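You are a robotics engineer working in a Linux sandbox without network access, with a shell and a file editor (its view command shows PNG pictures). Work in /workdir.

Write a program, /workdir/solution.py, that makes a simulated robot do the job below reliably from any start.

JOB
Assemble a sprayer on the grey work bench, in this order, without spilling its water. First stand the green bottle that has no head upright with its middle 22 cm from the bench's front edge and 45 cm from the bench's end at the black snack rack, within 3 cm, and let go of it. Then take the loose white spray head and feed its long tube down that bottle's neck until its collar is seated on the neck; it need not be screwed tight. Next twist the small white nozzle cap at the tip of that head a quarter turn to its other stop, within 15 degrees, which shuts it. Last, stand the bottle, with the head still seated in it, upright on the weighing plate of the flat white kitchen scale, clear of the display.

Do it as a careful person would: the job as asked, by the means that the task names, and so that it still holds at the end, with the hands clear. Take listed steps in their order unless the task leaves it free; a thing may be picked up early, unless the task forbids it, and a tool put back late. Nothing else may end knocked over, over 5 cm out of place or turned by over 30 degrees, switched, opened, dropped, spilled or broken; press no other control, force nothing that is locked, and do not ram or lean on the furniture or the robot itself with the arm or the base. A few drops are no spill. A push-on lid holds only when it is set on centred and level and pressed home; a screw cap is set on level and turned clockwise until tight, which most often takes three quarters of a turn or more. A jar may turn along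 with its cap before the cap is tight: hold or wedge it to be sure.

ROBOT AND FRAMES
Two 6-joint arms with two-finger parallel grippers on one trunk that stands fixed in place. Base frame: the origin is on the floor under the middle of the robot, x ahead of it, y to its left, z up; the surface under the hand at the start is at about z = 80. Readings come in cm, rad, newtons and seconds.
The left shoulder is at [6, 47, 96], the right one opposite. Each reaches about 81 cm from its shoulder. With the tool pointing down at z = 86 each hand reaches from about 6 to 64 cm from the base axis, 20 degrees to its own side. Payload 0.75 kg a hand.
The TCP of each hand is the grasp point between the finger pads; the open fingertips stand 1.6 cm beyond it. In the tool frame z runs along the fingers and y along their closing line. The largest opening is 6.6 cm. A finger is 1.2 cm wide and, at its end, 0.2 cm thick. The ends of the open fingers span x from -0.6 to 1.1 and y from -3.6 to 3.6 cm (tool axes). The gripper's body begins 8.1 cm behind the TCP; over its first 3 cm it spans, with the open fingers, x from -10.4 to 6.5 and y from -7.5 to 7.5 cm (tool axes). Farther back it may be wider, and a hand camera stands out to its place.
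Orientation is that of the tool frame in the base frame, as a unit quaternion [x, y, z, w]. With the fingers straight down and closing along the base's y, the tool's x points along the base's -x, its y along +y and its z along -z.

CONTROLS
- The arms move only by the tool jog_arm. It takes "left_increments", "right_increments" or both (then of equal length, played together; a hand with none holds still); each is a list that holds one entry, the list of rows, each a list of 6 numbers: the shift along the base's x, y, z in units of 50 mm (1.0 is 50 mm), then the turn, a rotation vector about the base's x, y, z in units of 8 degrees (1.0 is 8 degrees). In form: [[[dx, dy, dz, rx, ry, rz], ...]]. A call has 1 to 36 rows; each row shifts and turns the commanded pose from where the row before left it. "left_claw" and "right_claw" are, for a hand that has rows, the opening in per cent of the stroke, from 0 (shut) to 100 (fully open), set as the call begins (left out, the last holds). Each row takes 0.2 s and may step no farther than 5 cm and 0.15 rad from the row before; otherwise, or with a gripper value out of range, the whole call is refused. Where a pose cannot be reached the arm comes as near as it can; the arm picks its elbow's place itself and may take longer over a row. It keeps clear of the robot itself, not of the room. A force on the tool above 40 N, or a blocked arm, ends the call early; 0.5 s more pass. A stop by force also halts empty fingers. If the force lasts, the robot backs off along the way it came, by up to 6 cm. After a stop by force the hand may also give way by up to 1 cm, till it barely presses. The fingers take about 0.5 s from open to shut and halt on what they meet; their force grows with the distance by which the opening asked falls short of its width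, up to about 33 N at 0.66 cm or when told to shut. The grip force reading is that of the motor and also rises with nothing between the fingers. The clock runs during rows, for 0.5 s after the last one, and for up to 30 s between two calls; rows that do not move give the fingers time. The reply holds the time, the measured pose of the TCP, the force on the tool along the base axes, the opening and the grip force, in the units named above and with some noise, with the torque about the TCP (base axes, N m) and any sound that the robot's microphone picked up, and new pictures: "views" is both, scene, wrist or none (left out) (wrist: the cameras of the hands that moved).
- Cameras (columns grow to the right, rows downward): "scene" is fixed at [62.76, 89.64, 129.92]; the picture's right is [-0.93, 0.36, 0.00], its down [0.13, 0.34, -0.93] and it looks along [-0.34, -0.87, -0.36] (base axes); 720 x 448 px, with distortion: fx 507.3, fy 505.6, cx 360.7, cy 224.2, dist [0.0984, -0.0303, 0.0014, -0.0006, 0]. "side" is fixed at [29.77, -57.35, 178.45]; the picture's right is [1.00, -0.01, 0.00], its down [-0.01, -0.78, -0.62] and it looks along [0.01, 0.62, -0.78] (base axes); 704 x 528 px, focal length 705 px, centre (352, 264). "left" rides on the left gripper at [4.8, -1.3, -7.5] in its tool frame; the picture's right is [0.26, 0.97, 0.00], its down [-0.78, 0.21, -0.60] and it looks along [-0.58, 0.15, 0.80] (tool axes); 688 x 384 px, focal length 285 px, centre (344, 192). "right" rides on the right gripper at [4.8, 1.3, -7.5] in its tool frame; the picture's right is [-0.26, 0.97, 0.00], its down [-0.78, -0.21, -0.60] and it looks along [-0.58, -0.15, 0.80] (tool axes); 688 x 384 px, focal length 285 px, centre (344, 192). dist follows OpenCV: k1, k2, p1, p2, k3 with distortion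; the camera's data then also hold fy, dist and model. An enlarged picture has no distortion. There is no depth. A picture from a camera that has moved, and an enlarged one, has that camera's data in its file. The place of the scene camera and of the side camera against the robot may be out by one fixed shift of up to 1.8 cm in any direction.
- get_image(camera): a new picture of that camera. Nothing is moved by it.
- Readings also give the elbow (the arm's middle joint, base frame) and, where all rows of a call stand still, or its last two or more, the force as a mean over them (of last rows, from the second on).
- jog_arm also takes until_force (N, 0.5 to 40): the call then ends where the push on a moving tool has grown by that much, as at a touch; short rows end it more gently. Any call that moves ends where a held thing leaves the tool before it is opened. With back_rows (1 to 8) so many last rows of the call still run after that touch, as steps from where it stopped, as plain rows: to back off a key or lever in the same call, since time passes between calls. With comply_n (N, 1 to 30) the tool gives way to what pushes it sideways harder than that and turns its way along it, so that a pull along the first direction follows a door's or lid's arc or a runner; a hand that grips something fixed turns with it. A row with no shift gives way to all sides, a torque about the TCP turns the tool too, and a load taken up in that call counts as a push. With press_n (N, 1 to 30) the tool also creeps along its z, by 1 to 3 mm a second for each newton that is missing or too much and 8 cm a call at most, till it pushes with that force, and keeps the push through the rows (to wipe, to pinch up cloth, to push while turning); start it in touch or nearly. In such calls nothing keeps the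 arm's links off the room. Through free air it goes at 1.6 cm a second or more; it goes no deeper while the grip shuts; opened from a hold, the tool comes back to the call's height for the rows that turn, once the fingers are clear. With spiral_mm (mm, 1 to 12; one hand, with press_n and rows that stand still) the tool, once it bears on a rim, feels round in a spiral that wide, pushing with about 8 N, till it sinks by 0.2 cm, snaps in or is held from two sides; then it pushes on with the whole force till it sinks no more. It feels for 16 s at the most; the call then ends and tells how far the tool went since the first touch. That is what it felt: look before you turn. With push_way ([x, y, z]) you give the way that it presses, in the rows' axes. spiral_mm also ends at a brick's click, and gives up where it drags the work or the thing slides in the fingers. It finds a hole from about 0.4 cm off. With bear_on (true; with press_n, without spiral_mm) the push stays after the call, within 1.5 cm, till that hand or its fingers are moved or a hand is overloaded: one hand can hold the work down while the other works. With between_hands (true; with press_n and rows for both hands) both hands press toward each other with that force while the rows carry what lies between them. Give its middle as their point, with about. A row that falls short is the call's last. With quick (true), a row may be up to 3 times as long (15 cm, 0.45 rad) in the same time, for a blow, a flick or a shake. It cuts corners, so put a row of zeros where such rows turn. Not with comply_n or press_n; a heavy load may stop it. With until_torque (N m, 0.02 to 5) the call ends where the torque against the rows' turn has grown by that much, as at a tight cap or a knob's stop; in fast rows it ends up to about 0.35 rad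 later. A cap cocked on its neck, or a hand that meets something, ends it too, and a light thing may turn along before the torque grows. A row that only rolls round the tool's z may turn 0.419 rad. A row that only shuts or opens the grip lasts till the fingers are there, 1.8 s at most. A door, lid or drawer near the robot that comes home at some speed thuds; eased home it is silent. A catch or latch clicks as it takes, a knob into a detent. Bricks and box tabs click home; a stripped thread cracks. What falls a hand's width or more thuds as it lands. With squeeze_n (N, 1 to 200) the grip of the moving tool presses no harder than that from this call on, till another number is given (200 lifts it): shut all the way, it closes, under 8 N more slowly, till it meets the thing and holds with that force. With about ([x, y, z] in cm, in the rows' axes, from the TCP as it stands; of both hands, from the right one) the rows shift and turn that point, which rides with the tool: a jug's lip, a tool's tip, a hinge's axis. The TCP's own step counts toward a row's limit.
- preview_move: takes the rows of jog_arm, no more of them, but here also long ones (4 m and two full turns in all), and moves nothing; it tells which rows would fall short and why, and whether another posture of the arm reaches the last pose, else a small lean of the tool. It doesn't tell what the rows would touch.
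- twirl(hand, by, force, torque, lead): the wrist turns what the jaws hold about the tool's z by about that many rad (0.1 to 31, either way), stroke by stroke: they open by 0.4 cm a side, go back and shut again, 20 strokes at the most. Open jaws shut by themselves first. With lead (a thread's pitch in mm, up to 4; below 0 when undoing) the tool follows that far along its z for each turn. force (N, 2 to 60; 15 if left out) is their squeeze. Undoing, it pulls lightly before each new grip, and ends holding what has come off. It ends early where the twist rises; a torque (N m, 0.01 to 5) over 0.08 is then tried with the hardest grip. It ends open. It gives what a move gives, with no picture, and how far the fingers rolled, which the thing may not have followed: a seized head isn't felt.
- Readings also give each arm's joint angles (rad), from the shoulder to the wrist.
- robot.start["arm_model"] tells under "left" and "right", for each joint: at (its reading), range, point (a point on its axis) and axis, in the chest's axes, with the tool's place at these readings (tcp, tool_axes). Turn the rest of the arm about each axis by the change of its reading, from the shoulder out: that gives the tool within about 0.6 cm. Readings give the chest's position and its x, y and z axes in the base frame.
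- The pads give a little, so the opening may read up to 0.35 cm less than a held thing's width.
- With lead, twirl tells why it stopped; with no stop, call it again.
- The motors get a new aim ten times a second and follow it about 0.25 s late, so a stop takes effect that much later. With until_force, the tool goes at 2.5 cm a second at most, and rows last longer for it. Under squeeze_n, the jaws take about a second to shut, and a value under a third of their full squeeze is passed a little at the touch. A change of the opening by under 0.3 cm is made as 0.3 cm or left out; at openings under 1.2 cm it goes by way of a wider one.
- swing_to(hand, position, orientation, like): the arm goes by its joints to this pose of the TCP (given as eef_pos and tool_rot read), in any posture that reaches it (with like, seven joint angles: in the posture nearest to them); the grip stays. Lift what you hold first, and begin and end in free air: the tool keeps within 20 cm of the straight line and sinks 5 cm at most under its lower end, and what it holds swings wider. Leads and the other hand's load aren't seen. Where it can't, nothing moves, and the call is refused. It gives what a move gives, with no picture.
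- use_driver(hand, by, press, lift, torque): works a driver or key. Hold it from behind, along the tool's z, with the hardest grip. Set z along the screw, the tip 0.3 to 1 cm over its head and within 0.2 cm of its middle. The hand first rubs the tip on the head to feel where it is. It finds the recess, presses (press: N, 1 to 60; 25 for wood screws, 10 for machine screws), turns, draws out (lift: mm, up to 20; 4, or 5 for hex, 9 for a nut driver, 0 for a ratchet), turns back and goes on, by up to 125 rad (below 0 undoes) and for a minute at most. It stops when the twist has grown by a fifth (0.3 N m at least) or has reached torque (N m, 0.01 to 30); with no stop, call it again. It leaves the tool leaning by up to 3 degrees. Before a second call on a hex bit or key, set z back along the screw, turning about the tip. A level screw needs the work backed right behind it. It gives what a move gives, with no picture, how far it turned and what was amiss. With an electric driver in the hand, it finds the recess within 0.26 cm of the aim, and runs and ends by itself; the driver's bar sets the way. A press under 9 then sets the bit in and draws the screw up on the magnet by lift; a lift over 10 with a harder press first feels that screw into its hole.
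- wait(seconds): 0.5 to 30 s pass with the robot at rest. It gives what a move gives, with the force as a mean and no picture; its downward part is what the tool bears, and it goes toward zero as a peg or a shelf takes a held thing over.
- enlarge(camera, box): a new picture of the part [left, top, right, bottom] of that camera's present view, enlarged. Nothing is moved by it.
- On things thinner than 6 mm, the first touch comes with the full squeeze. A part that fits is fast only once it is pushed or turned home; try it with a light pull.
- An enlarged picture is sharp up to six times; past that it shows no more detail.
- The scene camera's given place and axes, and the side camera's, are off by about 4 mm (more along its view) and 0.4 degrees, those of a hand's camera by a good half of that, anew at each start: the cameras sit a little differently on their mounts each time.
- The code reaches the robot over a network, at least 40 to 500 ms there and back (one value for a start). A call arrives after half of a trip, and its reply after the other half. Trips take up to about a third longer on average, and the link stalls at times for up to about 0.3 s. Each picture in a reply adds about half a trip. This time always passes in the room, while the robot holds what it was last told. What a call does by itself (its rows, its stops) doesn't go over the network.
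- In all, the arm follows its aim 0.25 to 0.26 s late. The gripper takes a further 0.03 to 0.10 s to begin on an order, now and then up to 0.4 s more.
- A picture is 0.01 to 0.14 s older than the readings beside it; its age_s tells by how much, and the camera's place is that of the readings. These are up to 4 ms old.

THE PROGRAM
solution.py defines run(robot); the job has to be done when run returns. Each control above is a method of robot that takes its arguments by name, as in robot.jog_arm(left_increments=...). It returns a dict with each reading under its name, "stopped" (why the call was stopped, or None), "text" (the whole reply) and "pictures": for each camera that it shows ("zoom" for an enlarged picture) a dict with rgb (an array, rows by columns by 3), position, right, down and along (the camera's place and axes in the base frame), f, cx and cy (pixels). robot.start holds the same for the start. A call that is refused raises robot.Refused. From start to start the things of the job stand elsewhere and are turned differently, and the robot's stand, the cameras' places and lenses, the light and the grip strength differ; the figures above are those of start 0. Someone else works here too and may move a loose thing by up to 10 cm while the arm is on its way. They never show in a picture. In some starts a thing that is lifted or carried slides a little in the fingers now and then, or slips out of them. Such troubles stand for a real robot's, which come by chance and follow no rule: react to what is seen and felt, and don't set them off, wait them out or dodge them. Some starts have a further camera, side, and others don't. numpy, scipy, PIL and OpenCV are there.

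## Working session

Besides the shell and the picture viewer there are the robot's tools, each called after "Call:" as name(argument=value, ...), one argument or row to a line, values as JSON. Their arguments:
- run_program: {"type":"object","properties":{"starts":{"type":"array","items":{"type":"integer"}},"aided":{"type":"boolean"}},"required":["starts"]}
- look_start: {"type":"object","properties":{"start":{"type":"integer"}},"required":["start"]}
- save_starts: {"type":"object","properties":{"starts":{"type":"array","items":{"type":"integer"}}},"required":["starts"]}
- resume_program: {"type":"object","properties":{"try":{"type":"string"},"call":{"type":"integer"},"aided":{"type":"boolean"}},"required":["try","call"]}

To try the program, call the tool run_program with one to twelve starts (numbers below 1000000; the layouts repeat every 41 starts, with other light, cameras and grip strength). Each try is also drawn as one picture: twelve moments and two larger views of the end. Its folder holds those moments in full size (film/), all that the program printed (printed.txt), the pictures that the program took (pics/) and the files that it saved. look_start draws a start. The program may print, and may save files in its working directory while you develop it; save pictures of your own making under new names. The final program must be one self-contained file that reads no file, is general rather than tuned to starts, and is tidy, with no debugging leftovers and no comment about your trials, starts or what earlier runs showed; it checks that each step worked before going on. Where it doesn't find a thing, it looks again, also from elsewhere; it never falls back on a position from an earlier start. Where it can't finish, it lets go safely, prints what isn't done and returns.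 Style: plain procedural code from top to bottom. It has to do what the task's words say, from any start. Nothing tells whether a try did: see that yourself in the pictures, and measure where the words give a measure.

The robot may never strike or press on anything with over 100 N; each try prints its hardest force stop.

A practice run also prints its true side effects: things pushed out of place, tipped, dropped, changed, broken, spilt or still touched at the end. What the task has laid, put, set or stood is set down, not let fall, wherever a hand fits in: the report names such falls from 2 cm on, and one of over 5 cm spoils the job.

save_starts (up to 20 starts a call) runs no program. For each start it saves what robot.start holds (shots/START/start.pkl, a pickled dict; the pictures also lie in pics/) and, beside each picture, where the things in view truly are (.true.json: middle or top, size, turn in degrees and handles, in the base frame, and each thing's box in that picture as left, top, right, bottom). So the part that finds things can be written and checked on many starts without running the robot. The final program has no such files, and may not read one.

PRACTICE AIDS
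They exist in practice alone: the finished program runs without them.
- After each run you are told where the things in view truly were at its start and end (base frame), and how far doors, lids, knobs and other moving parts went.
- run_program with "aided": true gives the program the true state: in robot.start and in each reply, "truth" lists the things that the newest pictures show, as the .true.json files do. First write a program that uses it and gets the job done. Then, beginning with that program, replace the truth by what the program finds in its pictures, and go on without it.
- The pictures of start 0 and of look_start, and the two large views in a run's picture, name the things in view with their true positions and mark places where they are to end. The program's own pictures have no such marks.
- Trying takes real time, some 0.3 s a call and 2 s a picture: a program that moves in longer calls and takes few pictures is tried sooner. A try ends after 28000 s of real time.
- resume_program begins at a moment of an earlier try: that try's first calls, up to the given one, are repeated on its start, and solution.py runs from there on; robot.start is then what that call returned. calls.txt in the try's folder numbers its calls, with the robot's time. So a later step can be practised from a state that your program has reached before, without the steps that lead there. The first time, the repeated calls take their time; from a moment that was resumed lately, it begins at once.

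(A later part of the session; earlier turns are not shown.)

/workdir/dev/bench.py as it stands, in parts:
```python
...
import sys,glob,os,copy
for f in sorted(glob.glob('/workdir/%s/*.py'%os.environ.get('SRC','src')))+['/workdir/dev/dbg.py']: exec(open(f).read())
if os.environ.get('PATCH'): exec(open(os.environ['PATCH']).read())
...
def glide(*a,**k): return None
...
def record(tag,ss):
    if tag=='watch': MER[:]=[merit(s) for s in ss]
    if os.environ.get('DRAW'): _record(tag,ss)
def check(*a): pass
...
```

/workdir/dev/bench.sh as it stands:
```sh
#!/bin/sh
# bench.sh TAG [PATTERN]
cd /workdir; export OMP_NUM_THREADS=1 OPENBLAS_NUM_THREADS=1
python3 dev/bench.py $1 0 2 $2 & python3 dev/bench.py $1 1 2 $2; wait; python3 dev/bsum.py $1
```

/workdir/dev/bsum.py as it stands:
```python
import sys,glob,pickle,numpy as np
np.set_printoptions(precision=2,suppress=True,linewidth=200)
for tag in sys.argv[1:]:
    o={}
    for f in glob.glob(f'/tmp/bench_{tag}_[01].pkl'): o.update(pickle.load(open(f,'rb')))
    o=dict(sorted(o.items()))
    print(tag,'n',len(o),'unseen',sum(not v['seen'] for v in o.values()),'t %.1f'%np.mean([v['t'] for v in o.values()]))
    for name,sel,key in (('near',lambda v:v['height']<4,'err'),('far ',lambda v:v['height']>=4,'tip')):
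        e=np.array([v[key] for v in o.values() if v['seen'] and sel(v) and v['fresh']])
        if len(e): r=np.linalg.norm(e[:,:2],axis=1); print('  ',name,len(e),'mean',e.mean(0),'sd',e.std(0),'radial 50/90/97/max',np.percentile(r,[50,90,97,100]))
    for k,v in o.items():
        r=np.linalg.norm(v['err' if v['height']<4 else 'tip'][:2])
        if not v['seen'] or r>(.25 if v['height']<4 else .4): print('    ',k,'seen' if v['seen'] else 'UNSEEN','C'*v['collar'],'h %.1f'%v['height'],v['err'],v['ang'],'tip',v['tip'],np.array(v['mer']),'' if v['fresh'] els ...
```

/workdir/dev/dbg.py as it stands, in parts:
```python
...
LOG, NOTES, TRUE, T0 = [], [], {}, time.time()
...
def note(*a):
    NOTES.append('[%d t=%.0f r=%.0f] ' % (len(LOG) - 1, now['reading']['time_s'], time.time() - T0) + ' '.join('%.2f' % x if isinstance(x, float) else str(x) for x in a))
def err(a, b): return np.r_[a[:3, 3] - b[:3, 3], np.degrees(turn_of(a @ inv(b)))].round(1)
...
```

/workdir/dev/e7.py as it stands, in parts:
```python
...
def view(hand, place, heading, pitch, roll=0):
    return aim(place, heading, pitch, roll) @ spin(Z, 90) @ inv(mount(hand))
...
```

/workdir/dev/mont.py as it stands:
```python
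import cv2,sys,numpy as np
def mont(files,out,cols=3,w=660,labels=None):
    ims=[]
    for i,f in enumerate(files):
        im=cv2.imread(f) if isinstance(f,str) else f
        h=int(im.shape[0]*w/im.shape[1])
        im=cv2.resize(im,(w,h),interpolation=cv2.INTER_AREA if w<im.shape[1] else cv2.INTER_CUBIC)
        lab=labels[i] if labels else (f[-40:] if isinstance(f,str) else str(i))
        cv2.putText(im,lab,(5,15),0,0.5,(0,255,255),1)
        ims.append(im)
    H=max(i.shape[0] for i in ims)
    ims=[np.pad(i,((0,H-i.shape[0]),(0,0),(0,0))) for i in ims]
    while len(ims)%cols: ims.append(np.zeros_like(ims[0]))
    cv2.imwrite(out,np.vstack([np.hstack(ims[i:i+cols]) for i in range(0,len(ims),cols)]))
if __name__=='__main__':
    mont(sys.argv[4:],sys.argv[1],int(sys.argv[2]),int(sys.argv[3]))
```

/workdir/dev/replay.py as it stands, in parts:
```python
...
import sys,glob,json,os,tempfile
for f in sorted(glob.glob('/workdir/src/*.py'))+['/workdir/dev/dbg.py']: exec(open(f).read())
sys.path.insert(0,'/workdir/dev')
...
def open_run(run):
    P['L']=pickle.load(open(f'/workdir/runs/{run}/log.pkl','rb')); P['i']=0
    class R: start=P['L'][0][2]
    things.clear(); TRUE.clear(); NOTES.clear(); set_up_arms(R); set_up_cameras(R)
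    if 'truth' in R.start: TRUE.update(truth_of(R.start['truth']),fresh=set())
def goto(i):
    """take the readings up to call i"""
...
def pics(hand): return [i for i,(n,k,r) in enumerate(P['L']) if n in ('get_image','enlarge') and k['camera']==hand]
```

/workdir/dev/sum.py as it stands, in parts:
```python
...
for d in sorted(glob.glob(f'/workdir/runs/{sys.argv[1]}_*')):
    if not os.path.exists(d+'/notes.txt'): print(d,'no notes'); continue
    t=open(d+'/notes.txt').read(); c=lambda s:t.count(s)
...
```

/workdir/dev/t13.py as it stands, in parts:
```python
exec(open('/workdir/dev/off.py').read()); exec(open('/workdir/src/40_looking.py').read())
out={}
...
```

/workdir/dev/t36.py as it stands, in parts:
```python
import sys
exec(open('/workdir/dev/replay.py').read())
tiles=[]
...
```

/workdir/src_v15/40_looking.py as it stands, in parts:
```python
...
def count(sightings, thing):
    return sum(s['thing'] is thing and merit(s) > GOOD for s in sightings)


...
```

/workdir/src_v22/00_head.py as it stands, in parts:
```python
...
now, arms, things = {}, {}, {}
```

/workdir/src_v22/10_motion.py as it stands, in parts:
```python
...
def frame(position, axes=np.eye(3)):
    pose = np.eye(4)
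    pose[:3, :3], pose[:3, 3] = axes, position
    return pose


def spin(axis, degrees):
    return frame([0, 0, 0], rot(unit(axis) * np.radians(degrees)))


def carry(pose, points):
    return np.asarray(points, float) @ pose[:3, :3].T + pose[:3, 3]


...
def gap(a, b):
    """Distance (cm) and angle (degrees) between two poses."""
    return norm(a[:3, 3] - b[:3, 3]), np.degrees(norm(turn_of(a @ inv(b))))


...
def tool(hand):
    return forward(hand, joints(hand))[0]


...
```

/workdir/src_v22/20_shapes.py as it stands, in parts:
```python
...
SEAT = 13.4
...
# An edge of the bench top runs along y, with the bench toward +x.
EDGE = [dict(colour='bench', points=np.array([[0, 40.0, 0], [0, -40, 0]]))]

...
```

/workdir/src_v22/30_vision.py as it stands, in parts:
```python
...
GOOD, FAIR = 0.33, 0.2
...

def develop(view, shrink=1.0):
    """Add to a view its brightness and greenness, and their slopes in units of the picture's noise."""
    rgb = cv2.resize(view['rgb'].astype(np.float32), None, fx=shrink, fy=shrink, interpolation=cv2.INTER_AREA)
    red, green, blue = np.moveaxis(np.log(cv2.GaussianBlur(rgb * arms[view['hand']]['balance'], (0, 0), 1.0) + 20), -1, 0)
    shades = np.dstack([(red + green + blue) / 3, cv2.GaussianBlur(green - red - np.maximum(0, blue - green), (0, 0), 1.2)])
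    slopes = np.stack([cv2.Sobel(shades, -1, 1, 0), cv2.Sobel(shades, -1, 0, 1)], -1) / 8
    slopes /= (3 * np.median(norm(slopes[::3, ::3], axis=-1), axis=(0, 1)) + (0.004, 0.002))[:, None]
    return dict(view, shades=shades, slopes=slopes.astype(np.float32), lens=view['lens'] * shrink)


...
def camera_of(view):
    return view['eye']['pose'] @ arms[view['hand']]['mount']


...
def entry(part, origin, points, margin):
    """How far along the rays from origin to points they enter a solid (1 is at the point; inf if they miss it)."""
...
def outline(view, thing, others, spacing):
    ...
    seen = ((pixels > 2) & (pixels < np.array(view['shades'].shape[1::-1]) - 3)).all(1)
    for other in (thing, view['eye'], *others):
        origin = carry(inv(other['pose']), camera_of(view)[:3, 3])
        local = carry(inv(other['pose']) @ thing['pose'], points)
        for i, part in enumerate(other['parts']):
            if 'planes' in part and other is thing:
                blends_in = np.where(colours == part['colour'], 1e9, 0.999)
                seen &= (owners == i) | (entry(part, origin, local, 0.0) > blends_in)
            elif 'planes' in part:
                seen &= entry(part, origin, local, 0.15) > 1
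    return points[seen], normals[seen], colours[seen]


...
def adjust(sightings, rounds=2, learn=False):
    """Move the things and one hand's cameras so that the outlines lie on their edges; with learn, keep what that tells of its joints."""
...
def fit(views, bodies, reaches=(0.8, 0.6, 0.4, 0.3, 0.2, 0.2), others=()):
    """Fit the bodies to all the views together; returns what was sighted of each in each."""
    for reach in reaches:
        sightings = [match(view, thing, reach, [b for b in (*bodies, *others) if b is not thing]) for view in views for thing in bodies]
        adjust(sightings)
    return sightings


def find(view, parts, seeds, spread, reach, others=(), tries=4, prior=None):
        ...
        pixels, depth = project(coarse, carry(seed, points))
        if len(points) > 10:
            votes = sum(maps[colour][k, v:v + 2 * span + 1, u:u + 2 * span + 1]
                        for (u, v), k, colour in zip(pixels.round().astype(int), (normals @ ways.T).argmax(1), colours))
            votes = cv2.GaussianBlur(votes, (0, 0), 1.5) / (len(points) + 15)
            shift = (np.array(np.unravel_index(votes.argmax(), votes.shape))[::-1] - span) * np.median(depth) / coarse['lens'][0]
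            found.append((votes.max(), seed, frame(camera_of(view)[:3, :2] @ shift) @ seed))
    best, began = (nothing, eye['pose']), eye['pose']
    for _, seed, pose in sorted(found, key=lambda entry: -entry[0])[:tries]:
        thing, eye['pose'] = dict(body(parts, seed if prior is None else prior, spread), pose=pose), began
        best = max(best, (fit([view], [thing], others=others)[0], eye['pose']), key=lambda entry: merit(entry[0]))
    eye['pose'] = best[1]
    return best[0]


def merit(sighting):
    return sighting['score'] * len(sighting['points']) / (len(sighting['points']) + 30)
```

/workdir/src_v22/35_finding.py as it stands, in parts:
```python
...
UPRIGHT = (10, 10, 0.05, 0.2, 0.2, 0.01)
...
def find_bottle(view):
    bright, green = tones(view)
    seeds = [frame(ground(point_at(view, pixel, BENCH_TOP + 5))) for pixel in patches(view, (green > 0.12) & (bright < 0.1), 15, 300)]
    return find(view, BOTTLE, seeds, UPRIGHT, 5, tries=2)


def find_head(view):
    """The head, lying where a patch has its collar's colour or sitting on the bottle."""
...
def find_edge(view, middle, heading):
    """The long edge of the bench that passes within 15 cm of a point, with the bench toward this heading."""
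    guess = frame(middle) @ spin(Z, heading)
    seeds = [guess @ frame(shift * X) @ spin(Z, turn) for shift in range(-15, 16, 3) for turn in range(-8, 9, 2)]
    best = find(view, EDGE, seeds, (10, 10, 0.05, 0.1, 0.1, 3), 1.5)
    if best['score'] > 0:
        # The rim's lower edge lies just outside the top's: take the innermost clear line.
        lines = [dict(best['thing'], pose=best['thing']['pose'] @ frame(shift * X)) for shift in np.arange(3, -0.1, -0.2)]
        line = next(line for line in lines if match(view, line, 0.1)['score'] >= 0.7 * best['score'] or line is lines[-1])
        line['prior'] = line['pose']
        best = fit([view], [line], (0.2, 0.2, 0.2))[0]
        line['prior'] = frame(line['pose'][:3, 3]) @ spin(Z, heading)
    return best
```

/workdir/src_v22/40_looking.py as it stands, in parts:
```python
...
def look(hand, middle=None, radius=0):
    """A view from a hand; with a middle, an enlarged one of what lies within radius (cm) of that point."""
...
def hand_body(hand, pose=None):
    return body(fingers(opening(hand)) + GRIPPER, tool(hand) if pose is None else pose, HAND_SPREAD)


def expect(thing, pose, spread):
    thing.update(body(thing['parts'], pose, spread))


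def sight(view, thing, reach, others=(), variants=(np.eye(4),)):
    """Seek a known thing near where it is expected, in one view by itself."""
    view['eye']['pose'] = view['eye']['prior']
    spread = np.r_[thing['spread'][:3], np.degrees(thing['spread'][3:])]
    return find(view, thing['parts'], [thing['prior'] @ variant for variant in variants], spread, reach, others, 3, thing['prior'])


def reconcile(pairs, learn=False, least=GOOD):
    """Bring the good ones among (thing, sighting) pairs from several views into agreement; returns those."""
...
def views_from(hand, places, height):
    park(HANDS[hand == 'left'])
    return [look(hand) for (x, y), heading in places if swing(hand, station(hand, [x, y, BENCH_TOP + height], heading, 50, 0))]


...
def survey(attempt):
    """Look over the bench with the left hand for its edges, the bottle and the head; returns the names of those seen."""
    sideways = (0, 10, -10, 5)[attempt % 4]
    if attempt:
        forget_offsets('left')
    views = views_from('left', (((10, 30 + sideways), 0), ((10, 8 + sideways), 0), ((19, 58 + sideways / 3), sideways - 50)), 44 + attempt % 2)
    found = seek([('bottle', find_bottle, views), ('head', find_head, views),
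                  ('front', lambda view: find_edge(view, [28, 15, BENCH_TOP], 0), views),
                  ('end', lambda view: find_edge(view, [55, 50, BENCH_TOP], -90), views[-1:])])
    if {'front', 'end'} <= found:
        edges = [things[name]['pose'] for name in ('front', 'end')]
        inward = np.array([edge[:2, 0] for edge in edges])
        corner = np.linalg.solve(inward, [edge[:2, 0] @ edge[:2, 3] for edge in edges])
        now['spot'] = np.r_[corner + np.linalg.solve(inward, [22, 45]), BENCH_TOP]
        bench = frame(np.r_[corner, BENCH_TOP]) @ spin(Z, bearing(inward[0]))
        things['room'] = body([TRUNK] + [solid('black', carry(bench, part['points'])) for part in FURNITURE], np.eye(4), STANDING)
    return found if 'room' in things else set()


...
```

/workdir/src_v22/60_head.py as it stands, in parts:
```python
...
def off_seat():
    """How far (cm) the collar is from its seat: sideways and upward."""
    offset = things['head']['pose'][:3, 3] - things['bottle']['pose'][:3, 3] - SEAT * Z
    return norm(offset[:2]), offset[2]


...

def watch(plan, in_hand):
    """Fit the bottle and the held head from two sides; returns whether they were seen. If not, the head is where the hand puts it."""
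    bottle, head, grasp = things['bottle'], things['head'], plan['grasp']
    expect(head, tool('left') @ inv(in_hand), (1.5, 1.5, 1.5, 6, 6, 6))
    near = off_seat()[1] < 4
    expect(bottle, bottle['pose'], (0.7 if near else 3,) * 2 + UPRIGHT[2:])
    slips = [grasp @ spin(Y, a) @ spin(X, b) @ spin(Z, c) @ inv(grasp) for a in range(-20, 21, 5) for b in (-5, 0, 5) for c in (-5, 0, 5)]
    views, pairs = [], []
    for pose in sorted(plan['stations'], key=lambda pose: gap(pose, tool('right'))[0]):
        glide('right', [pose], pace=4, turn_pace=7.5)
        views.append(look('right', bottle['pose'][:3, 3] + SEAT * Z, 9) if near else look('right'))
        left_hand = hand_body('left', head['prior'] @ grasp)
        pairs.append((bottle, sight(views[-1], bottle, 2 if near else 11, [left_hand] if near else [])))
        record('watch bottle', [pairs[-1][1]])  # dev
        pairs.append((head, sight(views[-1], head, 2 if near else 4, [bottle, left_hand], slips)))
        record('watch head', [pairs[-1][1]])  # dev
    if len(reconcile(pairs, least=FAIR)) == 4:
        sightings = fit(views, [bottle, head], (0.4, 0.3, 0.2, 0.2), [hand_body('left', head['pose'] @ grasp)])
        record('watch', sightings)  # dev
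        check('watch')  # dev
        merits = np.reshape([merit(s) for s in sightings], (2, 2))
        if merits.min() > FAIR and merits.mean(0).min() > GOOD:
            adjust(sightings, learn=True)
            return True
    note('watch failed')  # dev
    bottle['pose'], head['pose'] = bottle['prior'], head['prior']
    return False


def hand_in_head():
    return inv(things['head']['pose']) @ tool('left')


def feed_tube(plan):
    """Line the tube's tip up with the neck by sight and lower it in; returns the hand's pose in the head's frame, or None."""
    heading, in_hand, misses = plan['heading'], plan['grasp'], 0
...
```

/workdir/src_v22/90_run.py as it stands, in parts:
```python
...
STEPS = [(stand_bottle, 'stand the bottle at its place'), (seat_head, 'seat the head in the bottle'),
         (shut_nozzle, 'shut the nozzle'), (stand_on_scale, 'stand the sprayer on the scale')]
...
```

View /tmp/m.png

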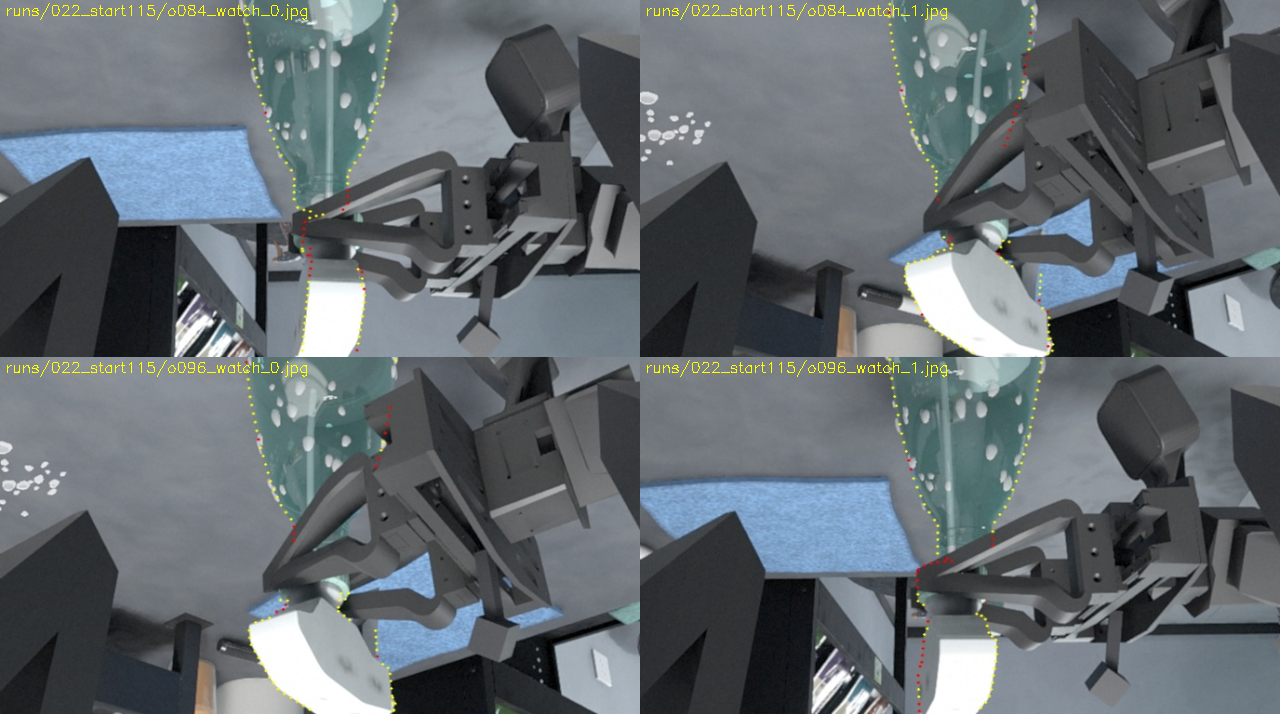

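```bash
cd /workdir; python3 - <<'EOF'
import re
p='src/60_head.py'; s=open(p).read()
a=s.index('def watch(plan, in_hand):'); b=s.index('def hand_in_head():')
new='''def watch(plan, in_hand):
    """Fit the bottle and the held head from two sides; returns whether they were seen. If not, the head is where the hand puts it."""
    bottle, head, grasp = things['bottle'], things['head'], plan['grasp']
    expect(head, tool('left') @ inv(in_hand), (1.5, 1.5, 1.5, 6, 6, 6))
    near = off_seat()[1] < 4
    expect(bottle, bottle['pose'], (0.7 if near else 3,) * 2 + UPRIGHT[2:])
    slips = [grasp @ spin(Y, a) @ spin(X, b) @ spin(Z, c) @ inv(grasp) for a in range(-20, 21, 5) for b in (-5, 0, 5) for c in (-5, 0, 5)]
    left_hand = hand_body('left', head['prior'] @ grasp)
    views, bottles, heads = [], [], []
    for pose in sorted(plan['stations'], key=lambda pose: gap(pose, tool('right'))[0]):
        glide('right', [pose], pace=4, turn_pace=7.5)
        views.append(look('right', bottle['pose'][:3, 3] + (SEAT + 1.5) * Z, 10) if near else look('right'))
        bottles.append((bottle, sight(views[-1], bottle, 2 if near else 11, [left_hand] if near else [])))
        record('watch bottle', [bottles[-1][1]])  # dev
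        heads.append((head, sight(views[-1], head, 2 if near else 4, [bottle, left_hand], slips)))
        record('watch head', [heads[-1][1]])  # dev
    # Either view alone may mistake the head: fit both together from several beginnings and keep the best.
    bodies, fits = [bottle, head] + [view['eye'] for view in views], []
    for chosen in (heads, heads[:1], heads[1:], []):
        place_bodies(bodies, [thing['prior'] for thing in bodies])
        reconcile(bottles + chosen, least=FAIR)
        sightings = fit(views, [bottle, head], (0.5, 0.4, 0.3, 0.2, 0.2), [hand_body('left', head['pose'] @ grasp)])
        fits.append((np.reshape([merit(s) for s in sightings], (2, 2)), sightings, [thing['pose'] for thing in bodies]))
        note('joint', fits[-1][0].ravel(), head['pose'][:3, 3] - bottle['pose'][:3, 3])  # dev
    merits, sightings, poses = max(fits, key=lambda entry: entry[0].sum())
    seen = merits.min() > FAIR and merits.mean(0).min() > GOOD
    place_bodies(bodies, poses if seen else [thing['prior'] for thing in bodies])
    record('watch', sightings)  # dev
    check('watch' if seen else 'watch failed')  # dev
    if seen:
        adjust(sightings, learn=True)
    return seen


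'''
s=s[:a]+new+s[b:]
open(p,'w').write(s)
p='src/30_vision.py'; s=open(p).read()
s=s.replace('''def develop(view, shrink=1.0):''','''def place_bodies(bodies, poses):
    for thing, pose in zip(bodies, poses):
        thing['pose'] = pose


def develop(view, shrink=1.0):''')
open(p,'w').write(s)
EOF
sh dev/bench.sh v1 start115;  sh dev/bench.sh v1 start121
```

```text
v1 n 20 unseen 0 t 3.1
   near 17 mean [-0.12 -0.05  0.07] sd [0.22 0.1  0.16] radial 50/90/97/max [0.15 0.43 0.5  0.54]
   far  3 mean [-0.06 -0.04  0.22] sd [0.06 0.07 0.02] radial 50/90/97/max [0.11 0.16 0.17 0.17]
     022_start115_111 seen C h 1.5 [-0.38 -0.13  0.14] [0.9 2.6 1.3] tip [-0.96  0.05  0.17] [0.39 0.54 0.61 0.44] 
     022_start115_121 seen C h 1.8 [-0.37 -0.2   0.11] [0.4 2.4 0.8] tip [-0.88 -0.12  0.14] [0.62 0.39 0.44 0.52] 
     022_start115_146 seen C h 1.5 [-0.3  -0.25  0.12] [0.9 1.5 1.6] tip [-0.65 -0.07  0.15] [0.61 0.44 0.41 0.53] 
     022_start115_155 seen C h 1.8 [-0.52 -0.14  0.25] [1.  2.7 1.2] tip [-1.11  0.07  0.3 ] [0.43 0.51 0.61 0.37] 
     022_start115_175 seen C h 1.5 [-0.37 -0.05  0.34] [2.9 0.8 2. ] tip [-0.58  0.56  0.41] [0.39 0.48 0.59 0.36] 
     022_start115_203 seen C h 1.9 [-0.45  0.02  0.38] [2.3 1.4 2.7] tip [-0.79  0.51  0.41] [0.54 0.35 0.37 0.51] 
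v1 n 21 unseen 0 t 8.0
   far  21 mean [-0.12 -0.02  0.52] sd [0.06 0.09 0.08] radial 50/90/97/max [0.15 0.24 0.25 0.26]
```

```bash
cd /workdir; python3 - <<'EOF'
p='src/30_vision.py'; s=open(p).read()
s=s.replace('''            elif 'planes' in part:
                seen &= entry(part, origin, local, 0.15) > 1''','''            elif 'planes' in part and part['colour'] != 'green':
                seen &= entry(part, origin, local, 0.15) > 1''')
open(p,'w').write(s)
EOF
DRAW=1 sh dev/bench.sh v2 start115; ls /tmp/cap | head -3; python3 dev/mont.py /tmp/m.png 2 640 /tmp/cap/o080_watch_?.jpg /tmp/cap/o174_watch_?.jpg
```

```text
v2 n 20 unseen 0 t 3.0
   near 17 mean [-0.03  0.03  0.01] sd [0.06 0.05 0.11] radial 50/90/97/max [0.09 0.12 0.12 0.13]
   far  3 mean [-0.08 -0.05  0.21] sd [0.03 0.06 0.02] radial 50/90/97/max [0.11 0.16 0.17 0.17]
o064_watch_0.jpg
o064_watch_1.jpg
o070_watch_0.jpg
```

```bash
cd /workdir; ls /tmp/cap | grep watch | tr '\n' ' '; python3 dev/mont.py /tmp/m.png 2 640 /tmp/cap/o081_watch_?.jpg /tmp/cap/o175_watch_?.jpg; sh dev/bench.sh v2
```

```text
o064_watch_0.jpg o064_watch_1.jpg o070_watch_0.jpg o070_watch_1.jpg o075_watch_0.jpg o075_watch_1.jpg o080_watch_0.jpg o080_watch_1.jpg o092_watch_0.jpg o092_watch_1.jpg o101_watch_0.jpg o101_watch_1.jpg o110_watch_0.jpg o110_watch_1.jpg o120_watch_0.jpg o120_watch_1.jpg o130_watch_0.jpg o130_watch_1.jpg o145_watch_0.jpg o145_watch_1.jpg o154_watch_0.jpg o154_watch_1.jpg o164_watch_0.jpg o164_watch_1.jpg o174_watch_0.jpg o174_watch_1.jpg o184_watch_0.jpg o184_watch_1.jpg o194_watch_0.jpg o194_watch_1.jpg o202_watch_0.jpg o202_watch_1.jpg o216_watch_0.jpg o216_watch_1.jpg o228_watch_0.jpg o228_watch_1.jpg o238_watch_0.jpg o238_watch_1.jpg o246_watch_0.jpg o246_watch_1.jpg v2 n 173 unseen 0 t 4.3
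   near 99 mean [-0.   -0.   -0.05] sd [0.06 0.07 0.07] radial 50/90/97/max [0.08 0.13 0.16 0.18]
   far  74 mean [-0.1  -0.03  0.3 ] sd [0.07 0.09 0.16] radial 50/90/97/max [0.14 0.22 0.26 0.39][ WARN:0@0.009] global loadsave.cpp:275 findDecoder imread_('/tmp/cap/o081_watch_?.jpg'): can't open/read file: check file path/integrity
Traceback (most recent call last):
  File "/workdir/dev/mont.py", line 16, in <module>
    mont(sys.argv[4:],sys.argv[1],int(sys.argv[2]),int(sys.argv[3]))
    ~~~~^^^^^^^^^^^^^^^^^^^^^^^^^^^^^^^^^^^^^^^^^^^^^^^^^^^^^^^^^^^^
  File "/workdir/dev/mont.py", line 6, in mont
    h=int(im.shape[0]*w/im.shape[1])
          ^^^^^^^^
AttributeError: 'NoneType' object has no attribute 'shape'
```

```bash
cd /workdir; cat > dev/t38.py <<'EOF'
"""seated head in the survey_scale views; arg: source dir"""
import sys,re,glob
SRC=sys.argv[1]
exec(open('/workdir/dev/replay.py').read().replace('/workdir/src/','/workdir/%s/'%SRC))
cv2.setNumThreads(1)
for d in sorted(glob.glob('/workdir/runs/022_*')):
    RUN=os.path.basename(d); t=open(d+'/notes.txt').read()
    m=re.search(r'\[(\d+) [^\n]*see survey scale',t)
    if not m: continue
    open_run(RUN); n=int(m.group(1)); P3=[i for i in pics('right') if i<=n][-2:]+[i for i in pics('right') if i>n][:1]
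    out=[]
    for i in P3:
        goto(i-1); v=look('right'); things.pop('scale',None)
        b=find_bottle(v); v['eye']['pose']=v['eye']['prior']; s=find_head(v)
        if len(s['points']) and len(b['points']):
            e=err(s['thing']['pose'],TRUE['head']); e[:3]-=err(b['thing']['pose'],TRUE['bottle'])[:3]
            out.append('%.2f/%3d %s'%(merit(s),len(s['points']),e))
        else: out.append('none')
    print(RUN[-3:],*out,flush=True)
EOF
export OMP_NUM_THREADS=1 OPENBLAS_NUM_THREADS=1; python3 dev/t38.py src_v22 > /tmp/c1.txt 2>&1 & python3 dev/t38.py src > /tmp/c2.txt 2>&1; wait; cat /tmp/c1.txt; echo; cat /tmp/c2.txt
```

```text
112 0.55/ 87 [-0.2 -0.6 -0.  -1.2 -1.2  1.5] 0.60/148 [-0.9 -0.2  0.  -1.4 -0.5 -0.9] 0.54/161 [-1.2 -1.9  0.  -2.5 -0.3 -1.2]
113 none 0.62/124 [-2.7  0.3 -0.   0.4  1.  -0.7] none
114 0.53/ 92 [-3.9 -2.   0.   0.   0.8  4.1] 0.60/148 [-2.6 -1.8 -0.  -0.4  1.5  3.5] 0.54/176 [-3.4 -1.9  0.  -1.6  2.5  1.4]
115 0.48/199 [-4.3 -0.5  0.   0.7  1.9 -1.4] 0.56/158 [-2.8  0.3  0.   1.6  2.  -1.5] 0.52/178 [-2.8 -2.8  0.  -0.   1.7 -2.4]
116 0.58/116 [-2.1 -1.   0.  -1.6  0.   2. ] 0.61/149 [-1.1 -1.2  0.  -1.4 -0.2  2.1] 0.56/193 [-2.6 -2.5  0.  -2.3 -0.3  1.2]
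117 0.49/ 44 [-4.7 -3.7  0.   0.1 -0.9 -1.4] 0.62/136 [-1.5 -0.3  0.   0.9 -0.4 -2.3] 0.54/154 [-0.9 -2.   0.  -1.5 -0.1 -3. ]
118 0.53/134 [-3.2 -0.4  0.   1.6  1.7  0.4] 0.54/202 [-3.7 -0.1  0.   1.5  1.5 -1. ] 0.49/196 [-2.7 -2.4  0.   0.4  2.  -2.6]
119 0.53/168 [-5.1  0.5  0.   1.5 -1.5  3.7] 0.52/162 [-3.1  0.5  0.   0.6  1.  -0.4] none
120 0.21/ 34 [  9.  -42.7 -10.9  47.4 -67.5 -73.9] 0.52/140 [-2.9  0.8  0.   0.7  2.2  3.6] none
122 none 0.57/201 [-4.7 -1.1  0.  -1.3 -1.2  1.4] 0.56/184 [-1.  -3.1  0.  -2.4 -1.8  1.7]

112 0.56/147 [ 0.5 -0.9  0.  -1.6 -0.6 -0.1] 0.60/201 [-1.3  0.2  0.  -1.1 -0.5  0.1] 0.54/222 [-1.1 -1.9  0.  -2.4 -0.1 -1.1]
113 none 0.60/165 [-2.6  0.2 -0.   0.4  0.8 -1. ] none
114 0.52/ 97 [-4.4 -1.9  0.   0.2  0.8  4.7] 0.58/174 [-2.4 -2.1 -0.  -0.6  1.4  2.9] 0.54/200 [-3.9 -1.6  0.  -1.4  2.6  3. ]
115 0.48/199 [-4.5 -0.3  0.   0.8  1.9 -1.2] 0.53/194 [-3.2  0.5  0.   1.4  1.3 -1.4] 0.50/200 [-2.6 -2.7  0.   0.1  1.8 -2.5]
116 0.57/169 [-1.9 -1.1  0.  -1.6 -0.4  1.6] 0.60/201 [-1.2 -1.2  0.  -1.4 -0.4  2. ] 0.56/224 [-2.4 -2.2  0.  -1.5 -0.6  3.3]
117 0.49/ 44 [-4.7 -3.7  0.   0.1 -0.9 -1.4] 0.64/179 [-1.7 -0.1  0.   0.9 -0.3 -2. ] 0.56/213 [-0.8 -1.9  0.  -1.4  0.  -2.7]
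118 0.50/164 [-2.9 -0.6  0.   1.7  1.8  0.5] 0.54/210 [-4.   0.2  0.   1.6  1.5 -0.6] 0.48/225 [-2.7 -2.4  0.   0.4  2.2 -2.4]
119 0.53/169 [-5.1  0.5  0.   1.5 -1.5  3.7] 0.51/196 [-2.9  0.2  0.   0.5  0.9 -1.1] none
120 0.21/ 34 [  9.  -42.7 -10.9  47.4 -67.5 -73.9] 0.51/172 [-3.   0.7  0.   0.6  2.1  3.6] none
122 none 0.56/201 [-4.7 -1.1  0.  -1.3 -1.2  1.4] 0.55/224 [-1.2 -2.9  0.  -2.4 -1.5  2.4]
```

```bash
cd /workdir; python3 - <<'EOF'
def sub(p,a,b):
    s=open(p).read(); assert s.count(a)==1,(p,a,s.count(a)); open(p,'w').write(s.replace(a,b))
sub('src/20_shapes.py',"np.array([[0, 40.0, 0], [0, -40, 0]])","np.array([[0, 30.0, 0], [0, -30, 0]])")
sub('src/35_finding.py','''    if best['score'] > 0:
        # The rim's lower edge lies just outside the top's: take the innermost clear line.
        lines = [dict(best['thing'], pose=best['thing']['pose'] @ frame(shift * X)) for shift in np.arange(3, -0.1, -0.2)]
''','''    if best['score'] > 0:
        # From outside, the rim's lower edge shows just beyond the top's: take the innermost clear line.
        outside = carry(inv(best['thing']['pose']), camera_of(view)[:3, 3])[0] < 0
        lines = [dict(best['thing'], pose=best['thing']['pose'] @ frame(shift * X)) for shift in np.arange(3 * outside, -0.1, -0.2)]
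''')
sub('src/40_looking.py',"""    views = views_from('left', (((10, 30 + sideways), 0), ((10, 8 + sideways), 0), ((19, 58 + sideways / 3), sideways - 50)), 44 + attempt % 2)
""","""    places = ((10, 8 + sideways), 0), ((10, 30 + sideways), 0), ((19, 58 + sideways / 3), sideways - 50), ((18, 38 + sideways / 3), 20 - sideways)
    views = views_from('left', places, 44 + attempt % 2)
""")
sub('src/30_vision.py',"""    for _, seed, pose in sorted(found, key=lambda entry: -entry[0])[:tries]:
""","""    for _, seed, pose in sorted(found, key=lambda entry: -entry[0])[:tries] + [(0, prior, prior)] * (prior is not None):
""")
EOF
cat > dev/state.txt <<'EOF'
def stand_bottle(attempt):
    survey(0); check('spot', now.get('spot')); return True
STEPS[:] = [(stand_bottle, '')]
EOF
sh dev/build.sh dev dev/state.txt
```

```text
1464 solution.py
```

Call:
run_program(
  starts=[119,118,116,115,113,120,104,107],
  aided=true,
)

```text
start 119: the program ran to its end; ended at 11 s after 9 calls; force stops 0; side effects: none; picture: runs/023_start119/film.png
truly, at the start (base frame, cm): green spray bottle middle [68.6, 14.8, 87.1], turned 10.0 degrees; strip for the arms' bases top [45.0, -24.0, 80.0], turned -90.0 degrees; hooded spray head middle [57.4, 26.9, 89.6], turned 121.0 degrees; green bottle's nozzle middle [59.4, 23.4, 81.0], turned to 90.0 degrees (shut 0.0, open 90.0); kitchen scale pan top [66.0, -17.0, 81.8], turned -90.0 degrees; trigger middle [59.2, 23.8, 84.5], turned to -0.0 degrees (shut 0.0, open 20.0); kitchen scale tare button middle [55.6, -22.5, 81.9], slid to -0.0 (shut 0.0, open 0.2)
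truly, at the end (base frame, cm): green spray bottle middle [68.6, 14.8, 87.1], turned 10.0 degrees; strip for the arms' bases top [45.0, -24.0, 80.0], turned -90.0 degrees; hooded spray head middle [57.4, 26.9, 89.6], turned 121.0 degrees; green bottle's nozzle middle [59.4, 23.4, 81.0], turned to 90.0 degrees (shut 0.0, open 90.0); kitchen scale pan top [66.0, -17.0, 81.8], turned -90.0 degrees
truly, parts that move: green bottle's nozzle turns from 0 (shut) to 90 (open) degrees: 90 at the start, 90 to 90 on the way, 90 at the end; trigger turns from 0 (shut) to 20 (open) degrees: -0 at the start, -0 to -0 on the way, -0 at the end; kitchen scale tare button slides from 0 (shut) to 2 (open) mm: -0 at the start, -0 to -0 on the way, -0 at the end

start 118: the program ran to its end; ended at 13 s after 9 calls; force stops 0; side effects: none; picture: runs/023_start118/film.png
truly, at the start (base frame, cm): green spray bottle middle [67.8, 11.7, 87.1], turned -150.0 degrees; strip for the arms' bases top [45.0, -24.0, 80.0], turned -90.0 degrees; hooded spray head middle [35.8, 34.1, 82.5], turned -90.0 degrees; green bottle's nozzle middle [35.8, 27.8, 89.6], turned to 90.0 degrees (shut 0.0, open 90.0); kitchen scale pan top [48.2, -17.0, 81.8], turned -90.0 degrees; trigger middle [35.8, 30.9, 87.8], turned to -0.0 degrees (shut 0.0, open 20.0); kitchen scale tare button middle [37.8, -22.5, 81.9], slid to -0.0 (shut 0.0, open 0.2); kitchen scale middle [46.4, -17.0, 80.9], turned -90.0 degrees
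truly, at the end (base frame, cm): green spray bottle middle [67.8, 11.7, 87.1], turned -150.0 degrees; strip for the arms' bases top [45.0, -24.0, 80.0], turned -90.0 degrees; hooded spray head middle [35.8, 34.1, 82.5], turned -90.0 degrees; green bottle's nozzle middle [35.8, 27.8, 89.6], turned to 90.0 degrees (shut 0.0, open 90.0); kitchen scale pan top [48.2, -17.0, 81.8], turned -90.0 degrees; trigger middle [35.8, 30.9, 87.8], turned to -0.0 degrees (shut 0.0, open 20.0); kitchen scale tare button middle [37.8, -22.5, 81.9], slid to -0.0 (shut 0.0, open 0.2); kitchen scale middle [46.4, -17.0, 80.9], turned -90.0 degrees
truly, parts that move: green bottle's nozzle turns from 0 (shut) to 90 (open) degrees: 90 at the start, 90 to 90 on the way, 90 at the end; trigger turns from 0 (shut) to 20 (open) degrees: -0 at the start, -0 to -0 on the way, -0 at the end; kitchen scale tare button slides from 0 (shut) to 2 (open) mm: -0 at the start, -0 to -0 on the way, -0 at the end

start 116: the program ran to its end; ended at 13 s after 9 calls; force stops 0; side effects: none; picture: runs/023_start116/film.png
truly, at the start (base frame, cm): green spray bottle middle [60.2, 9.4, 87.1], turned -137.0 degrees; strip for the arms' bases top [40.0, -24.0, 80.0], turned -90.0 degrees; hooded spray head middle [28.3, 35.6, 82.5], turned -94.0 degrees; green bottle's nozzle middle [27.9, 29.3, 89.6], turned to 90.0 degrees (shut 0.0, open 90.0); kitchen scale pan top [40.4, -17.0, 81.8], turned -90.0 degrees; trigger middle [28.1, 32.4, 87.8], turned to -0.0 degrees (shut 0.0, open 20.0); kitchen scale middle [38.6, -17.0, 80.9], turned -90.0 degrees; kitchen scale tare button middle [30.0, -22.5, 81.9], slid to -0.0 (shut 0.0, open 0.2)
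truly, at the end (base frame, cm): green spray bottle middle [60.2, 9.4, 87.1], turned -137.0 degrees; strip for the arms' bases top [40.0, -24.0, 80.0], turned -90.0 degrees; hooded spray head middle [28.3, 35.6, 82.5], turned -94.0 degrees; green bottle's nozzle middle [27.9, 29.3, 89.6], turned to 90.0 degrees (shut 0.0, open 90.0); kitchen scale pan top [40.4, -17.0, 81.8], turned -90.0 degrees; trigger middle [28.1, 32.4, 87.8], turned to -0.0 degrees (shut 0.0, open 20.0); kitchen scale tare button middle [30.0, -22.5, 81.9], slid to -0.0 (shut 0.0, open 0.2); kitchen scale middle [38.6, -17.0, 80.9], turned -90.0 degrees
truly, parts that move: green bottle's nozzle turns from 0 (shut) to 90 (open) degrees: 90 at the start, 90 to 90 on the way, 90 at the end; trigger turns from 0 (shut) to 20 (open) degrees: -0 at the start, -0 to -0 on the way, -0 at the end; kitchen scale tare button slides from 0 (shut) to 2 (open) mm: -0 at the start, -0 to -0 on the way, -0 at the end

start 115: the program ran to its end; ended at 10 s after 9 calls; force stops 0; side effects: none; picture: runs/023_start115/film.png
truly, at the start (base frame, cm): green spray bottle middle [68.2, 14.7, 87.1], turned 52.0 degrees; strip for the arms' bases top [45.0, -24.0, 80.0], turned -90.0 degrees; hooded spray head middle [37.5, 27.7, 89.4], turned 79.0 degrees; green bottle's nozzle middle [36.4, 21.9, 81.9], turned to 90.0 degrees (shut 0.0, open 90.0); kitchen scale pan top [49.0, -17.0, 81.8], turned -90.0 degrees; trigger middle [36.6, 23.1, 85.3], turned to -0.0 degrees (shut 0.0, open 20.0); kitchen scale tare button middle [38.6, -22.5, 81.9], slid to -0.0 (shut 0.0, open 0.2)
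truly, at the end (base frame, cm): green spray bottle middle [68.2, 14.7, 87.1], turned 52.0 degrees; strip for the arms' bases top [45.0, -24.0, 80.0], turned -90.0 degrees; hooded spray head middle [37.5, 27.7, 89.4], turned 79.0 degrees; green bottle's nozzle middle [36.4, 21.9, 81.9], turned to 90.0 degrees (shut 0.0, open 90.0); kitchen scale pan top [49.0, -17.0, 81.8], turned -90.0 degrees; trigger middle [36.6, 23.1, 85.3], turned to -0.0 degrees (shut 0.0, open 20.0); kitchen scale tare button middle [38.6, -22.5, 81.9], slid to -0.0 (shut 0.0, open 0.2)
truly, parts that move: green bottle's nozzle turns from 0 (shut) to 90 (open) degrees: 90 at the start, 90 to 90 on the way, 90 at the end; trigger turns from 0 (shut) to 20 (open) degrees: -0 at the start, -0 to -0 on the way, -0 at the end; kitchen scale tare button slides from 0 (shut) to 2 (open) mm: -0 at the start, -0 to -0 on the way, -0 at the end

start 113: the program ran to its end; ended at 13 s after 9 calls; force stops 0; side effects: none; picture: runs/023_start113/film.png
truly, at the start (base frame, cm): green spray bottle middle [70.4, 18.1, 87.1], turned 57.0 degrees; strip for the arms' bases top [35.0, -19.0, 80.0], turned -90.0 degrees; hooded spray head middle [49.3, 40.0, 82.5], turned -91.0 degrees; green bottle's nozzle middle [49.3, 33.6, 89.6], turned to 90.0 degrees (shut 0.0, open 90.0); kitchen scale pan top [59.9, -12.0, 81.8], turned -90.0 degrees; trigger middle [49.3, 36.7, 87.8], turned to -0.0 degrees (shut 0.0, open 20.0); sponge middle [57.0, -56.0, 81.6]
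truly, at the end (base frame, cm): green spray bottle middle [70.4, 18.1, 87.1], turned 57.0 degrees; strip for the arms' bases top [35.0, -19.0, 80.0], turned -90.0 degrees; hooded spray head middle [49.3, 40.0, 82.5], turned -91.0 degrees; green bottle's nozzle middle [49.3, 33.6, 89.6], turned to 90.0 degrees (shut 0.0, open 90.0); kitchen scale pan top [59.9, -12.0, 81.8], turned -90.0 degrees; trigger middle [49.3, 36.7, 87.8], turned to -0.0 degrees (shut 0.0, open 20.0)
truly, parts that move: green bottle's nozzle turns from 0 (shut) to 90 (open) degrees: 90 at the start, 90 to 90 on the way, 90 at the end; trigger turns from 0 (shut) to 20 (open) degrees: -0 at the start, -0 to -0 on the way, -0 at the end

start 120: the program ran to its end; ended at 11 s after 9 calls; force stops 0; side effects: none; picture: runs/023_start120/film.png
truly, at the start (base frame, cm): green spray bottle middle [67.0, 15.1, 87.1], turned 40.0 degrees; strip for the arms' bases top [35.0, -19.0, 80.0], turned -90.0 degrees; hooded spray head middle [46.8, 35.4, 89.4], turned 114.0 degrees; green bottle's nozzle middle [49.2, 29.9, 81.9], turned to 90.0 degrees (shut 0.0, open 90.0); kitchen scale pan top [58.1, -12.0, 81.8], turned -90.0 degrees; trigger middle [48.7, 31.1, 85.3], turned to -0.0 degrees (shut 0.0, open 20.0); sponge middle [57.0, -56.0, 81.6]
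truly, at the end (base frame, cm): green spray bottle middle [67.0, 15.1, 87.1], turned 40.0 degrees; strip for the arms' bases top [35.0, -19.0, 80.0], turned -90.0 degrees; hooded spray head middle [46.8, 35.4, 89.4], turned 114.0 degrees; green bottle's nozzle middle [49.2, 29.9, 81.9], turned to 90.0 degrees (shut 0.0, open 90.0); kitchen scale pan top [58.1, -12.0, 81.8], turned -90.0 degrees; trigger middle [48.7, 31.1, 85.3], turned to -0.0 degrees (shut 0.0, open 20.0); kitchen scale tare button middle [47.7, -17.5, 81.9], slid to -0.0 (shut 0.0, open 0.2)
truly, parts that move: green bottle's nozzle turns from 0 (shut) to 90 (open) degrees: 90 at the start, 90 to 90 on the way, 90 at the end; trigger turns from 0 (shut) to 20 (open) degrees: -0 at the start, -0 to -0 on the way, -0 at the end; kitchen scale tare button slides from 0 (shut) to 2 (open) mm: -0 at the start, -0 to -0 on the way, -0 at the end

start 104: the program ran to its end; ended at 11 s after 9 calls; force stops 0; side effects: none; picture: runs/023_start104/film.png
truly, at the start (base frame, cm): green spray bottle middle [69.1, 15.3, 87.1], turned 39.0 degrees; strip for the arms' bases top [45.0, -19.0, 80.0], turned -90.0 degrees; hooded spray head middle [36.8, 41.8, 82.5], turned -94.0 degrees; green bottle's nozzle middle [36.3, 35.5, 89.6], turned to 90.0 degrees (shut 0.0, open 90.0); kitchen scale pan top [47.9, -12.0, 81.8], turned -90.0 degrees; trigger middle [36.5, 38.6, 87.8], turned to -0.0 degrees (shut 0.0, open 20.0)
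truly, at the end (base frame, cm): green spray bottle middle [69.1, 15.3, 87.1], turned 39.0 degrees; strip for the arms' bases top [45.0, -19.0, 80.0], turned -90.0 degrees; hooded spray head middle [36.8, 41.8, 82.5], turned -94.0 degrees; green bottle's nozzle middle [36.3, 35.5, 89.6], turned to 90.0 degrees (shut 0.0, open 90.0); kitchen scale pan top [47.9, -12.0, 81.8], turned -90.0 degrees; trigger middle [36.5, 38.6, 87.8], turned to -0.0 degrees (shut 0.0, open 20.0); kitchen scale tare button middle [37.5, -17.5, 81.9], slid to -0.0 (shut 0.0, open 0.2)
truly, parts that move: green bottle's nozzle turns from 0 (shut) to 90 (open) degrees: 90 at the start, 90 to 90 on the way, 90 at the end; trigger turns from 0 (shut) to 20 (open) degrees: -0 at the start, -0 to -0 on the way, -0 at the end; kitchen scale tare button slides from 0 (shut) to 2 (open) mm: -0 at the start, -0 to -0 on the way, -0 at the end

start 107: the program ran to its end; ended at 10 s after 9 calls; force stops 0; side effects: none; picture: runs/023_start107/film.png
truly, at the start (base frame, cm): green spray bottle middle [59.1, 9.5, 87.1], turned -172.0 degrees; strip for the arms' bases top [40.0, -24.0, 80.0], turned -90.0 degrees; hooded spray head middle [34.5, 28.6, 89.4], turned 82.0 degrees; green bottle's nozzle middle [33.7, 22.8, 81.9], turned to 90.0 degrees (shut 0.0, open 90.0); kitchen scale pan top [43.4, -17.0, 81.8], turned -90.0 degrees; trigger middle [33.8, 24.0, 85.3], turned to -0.0 degrees (shut 0.0, open 20.0); kitchen scale tare button middle [33.0, -22.5, 81.9], slid to -0.0 (shut 0.0, open 0.2); kitchen scale middle [41.6, -17.0, 80.9], turned -90.0 degrees
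truly, at the end (base frame, cm): green spray bottle middle [59.1, 9.5, 87.1], turned -172.0 degrees; strip for the arms' bases top [40.0, -24.0, 80.0], turned -90.0 degrees; hooded spray head middle [34.5, 28.6, 89.4], turned 82.0 degrees; green bottle's nozzle middle [33.7, 22.8, 81.9], turned to 90.0 degrees (shut 0.0, open 90.0); kitchen scale pan top [43.4, -17.0, 81.8], turned -90.0 degrees; trigger middle [33.8, 24.0, 85.3], turned to -0.0 degrees (shut 0.0, open 20.0); kitchen scale tare button middle [33.0, -22.5, 81.9], slid to -0.0 (shut 0.0, open 0.2); kitchen scale middle [41.6, -17.0, 80.9], turned -90.0 degrees
truly, parts that move: green bottle's nozzle turns from 0 (shut) to 90 (open) degrees: 90 at the start, 90 to 90 on the way, 90 at the end; trigger turns from 0 (shut) to 20 (open) degrees: -0 at the start, -0 to -0 on the way, -0 at the end; kitchen scale tare button slides from 0 (shut) to 2 (open) mm: -0 at the start, -0 to -0 on the way, -0 at the end
```

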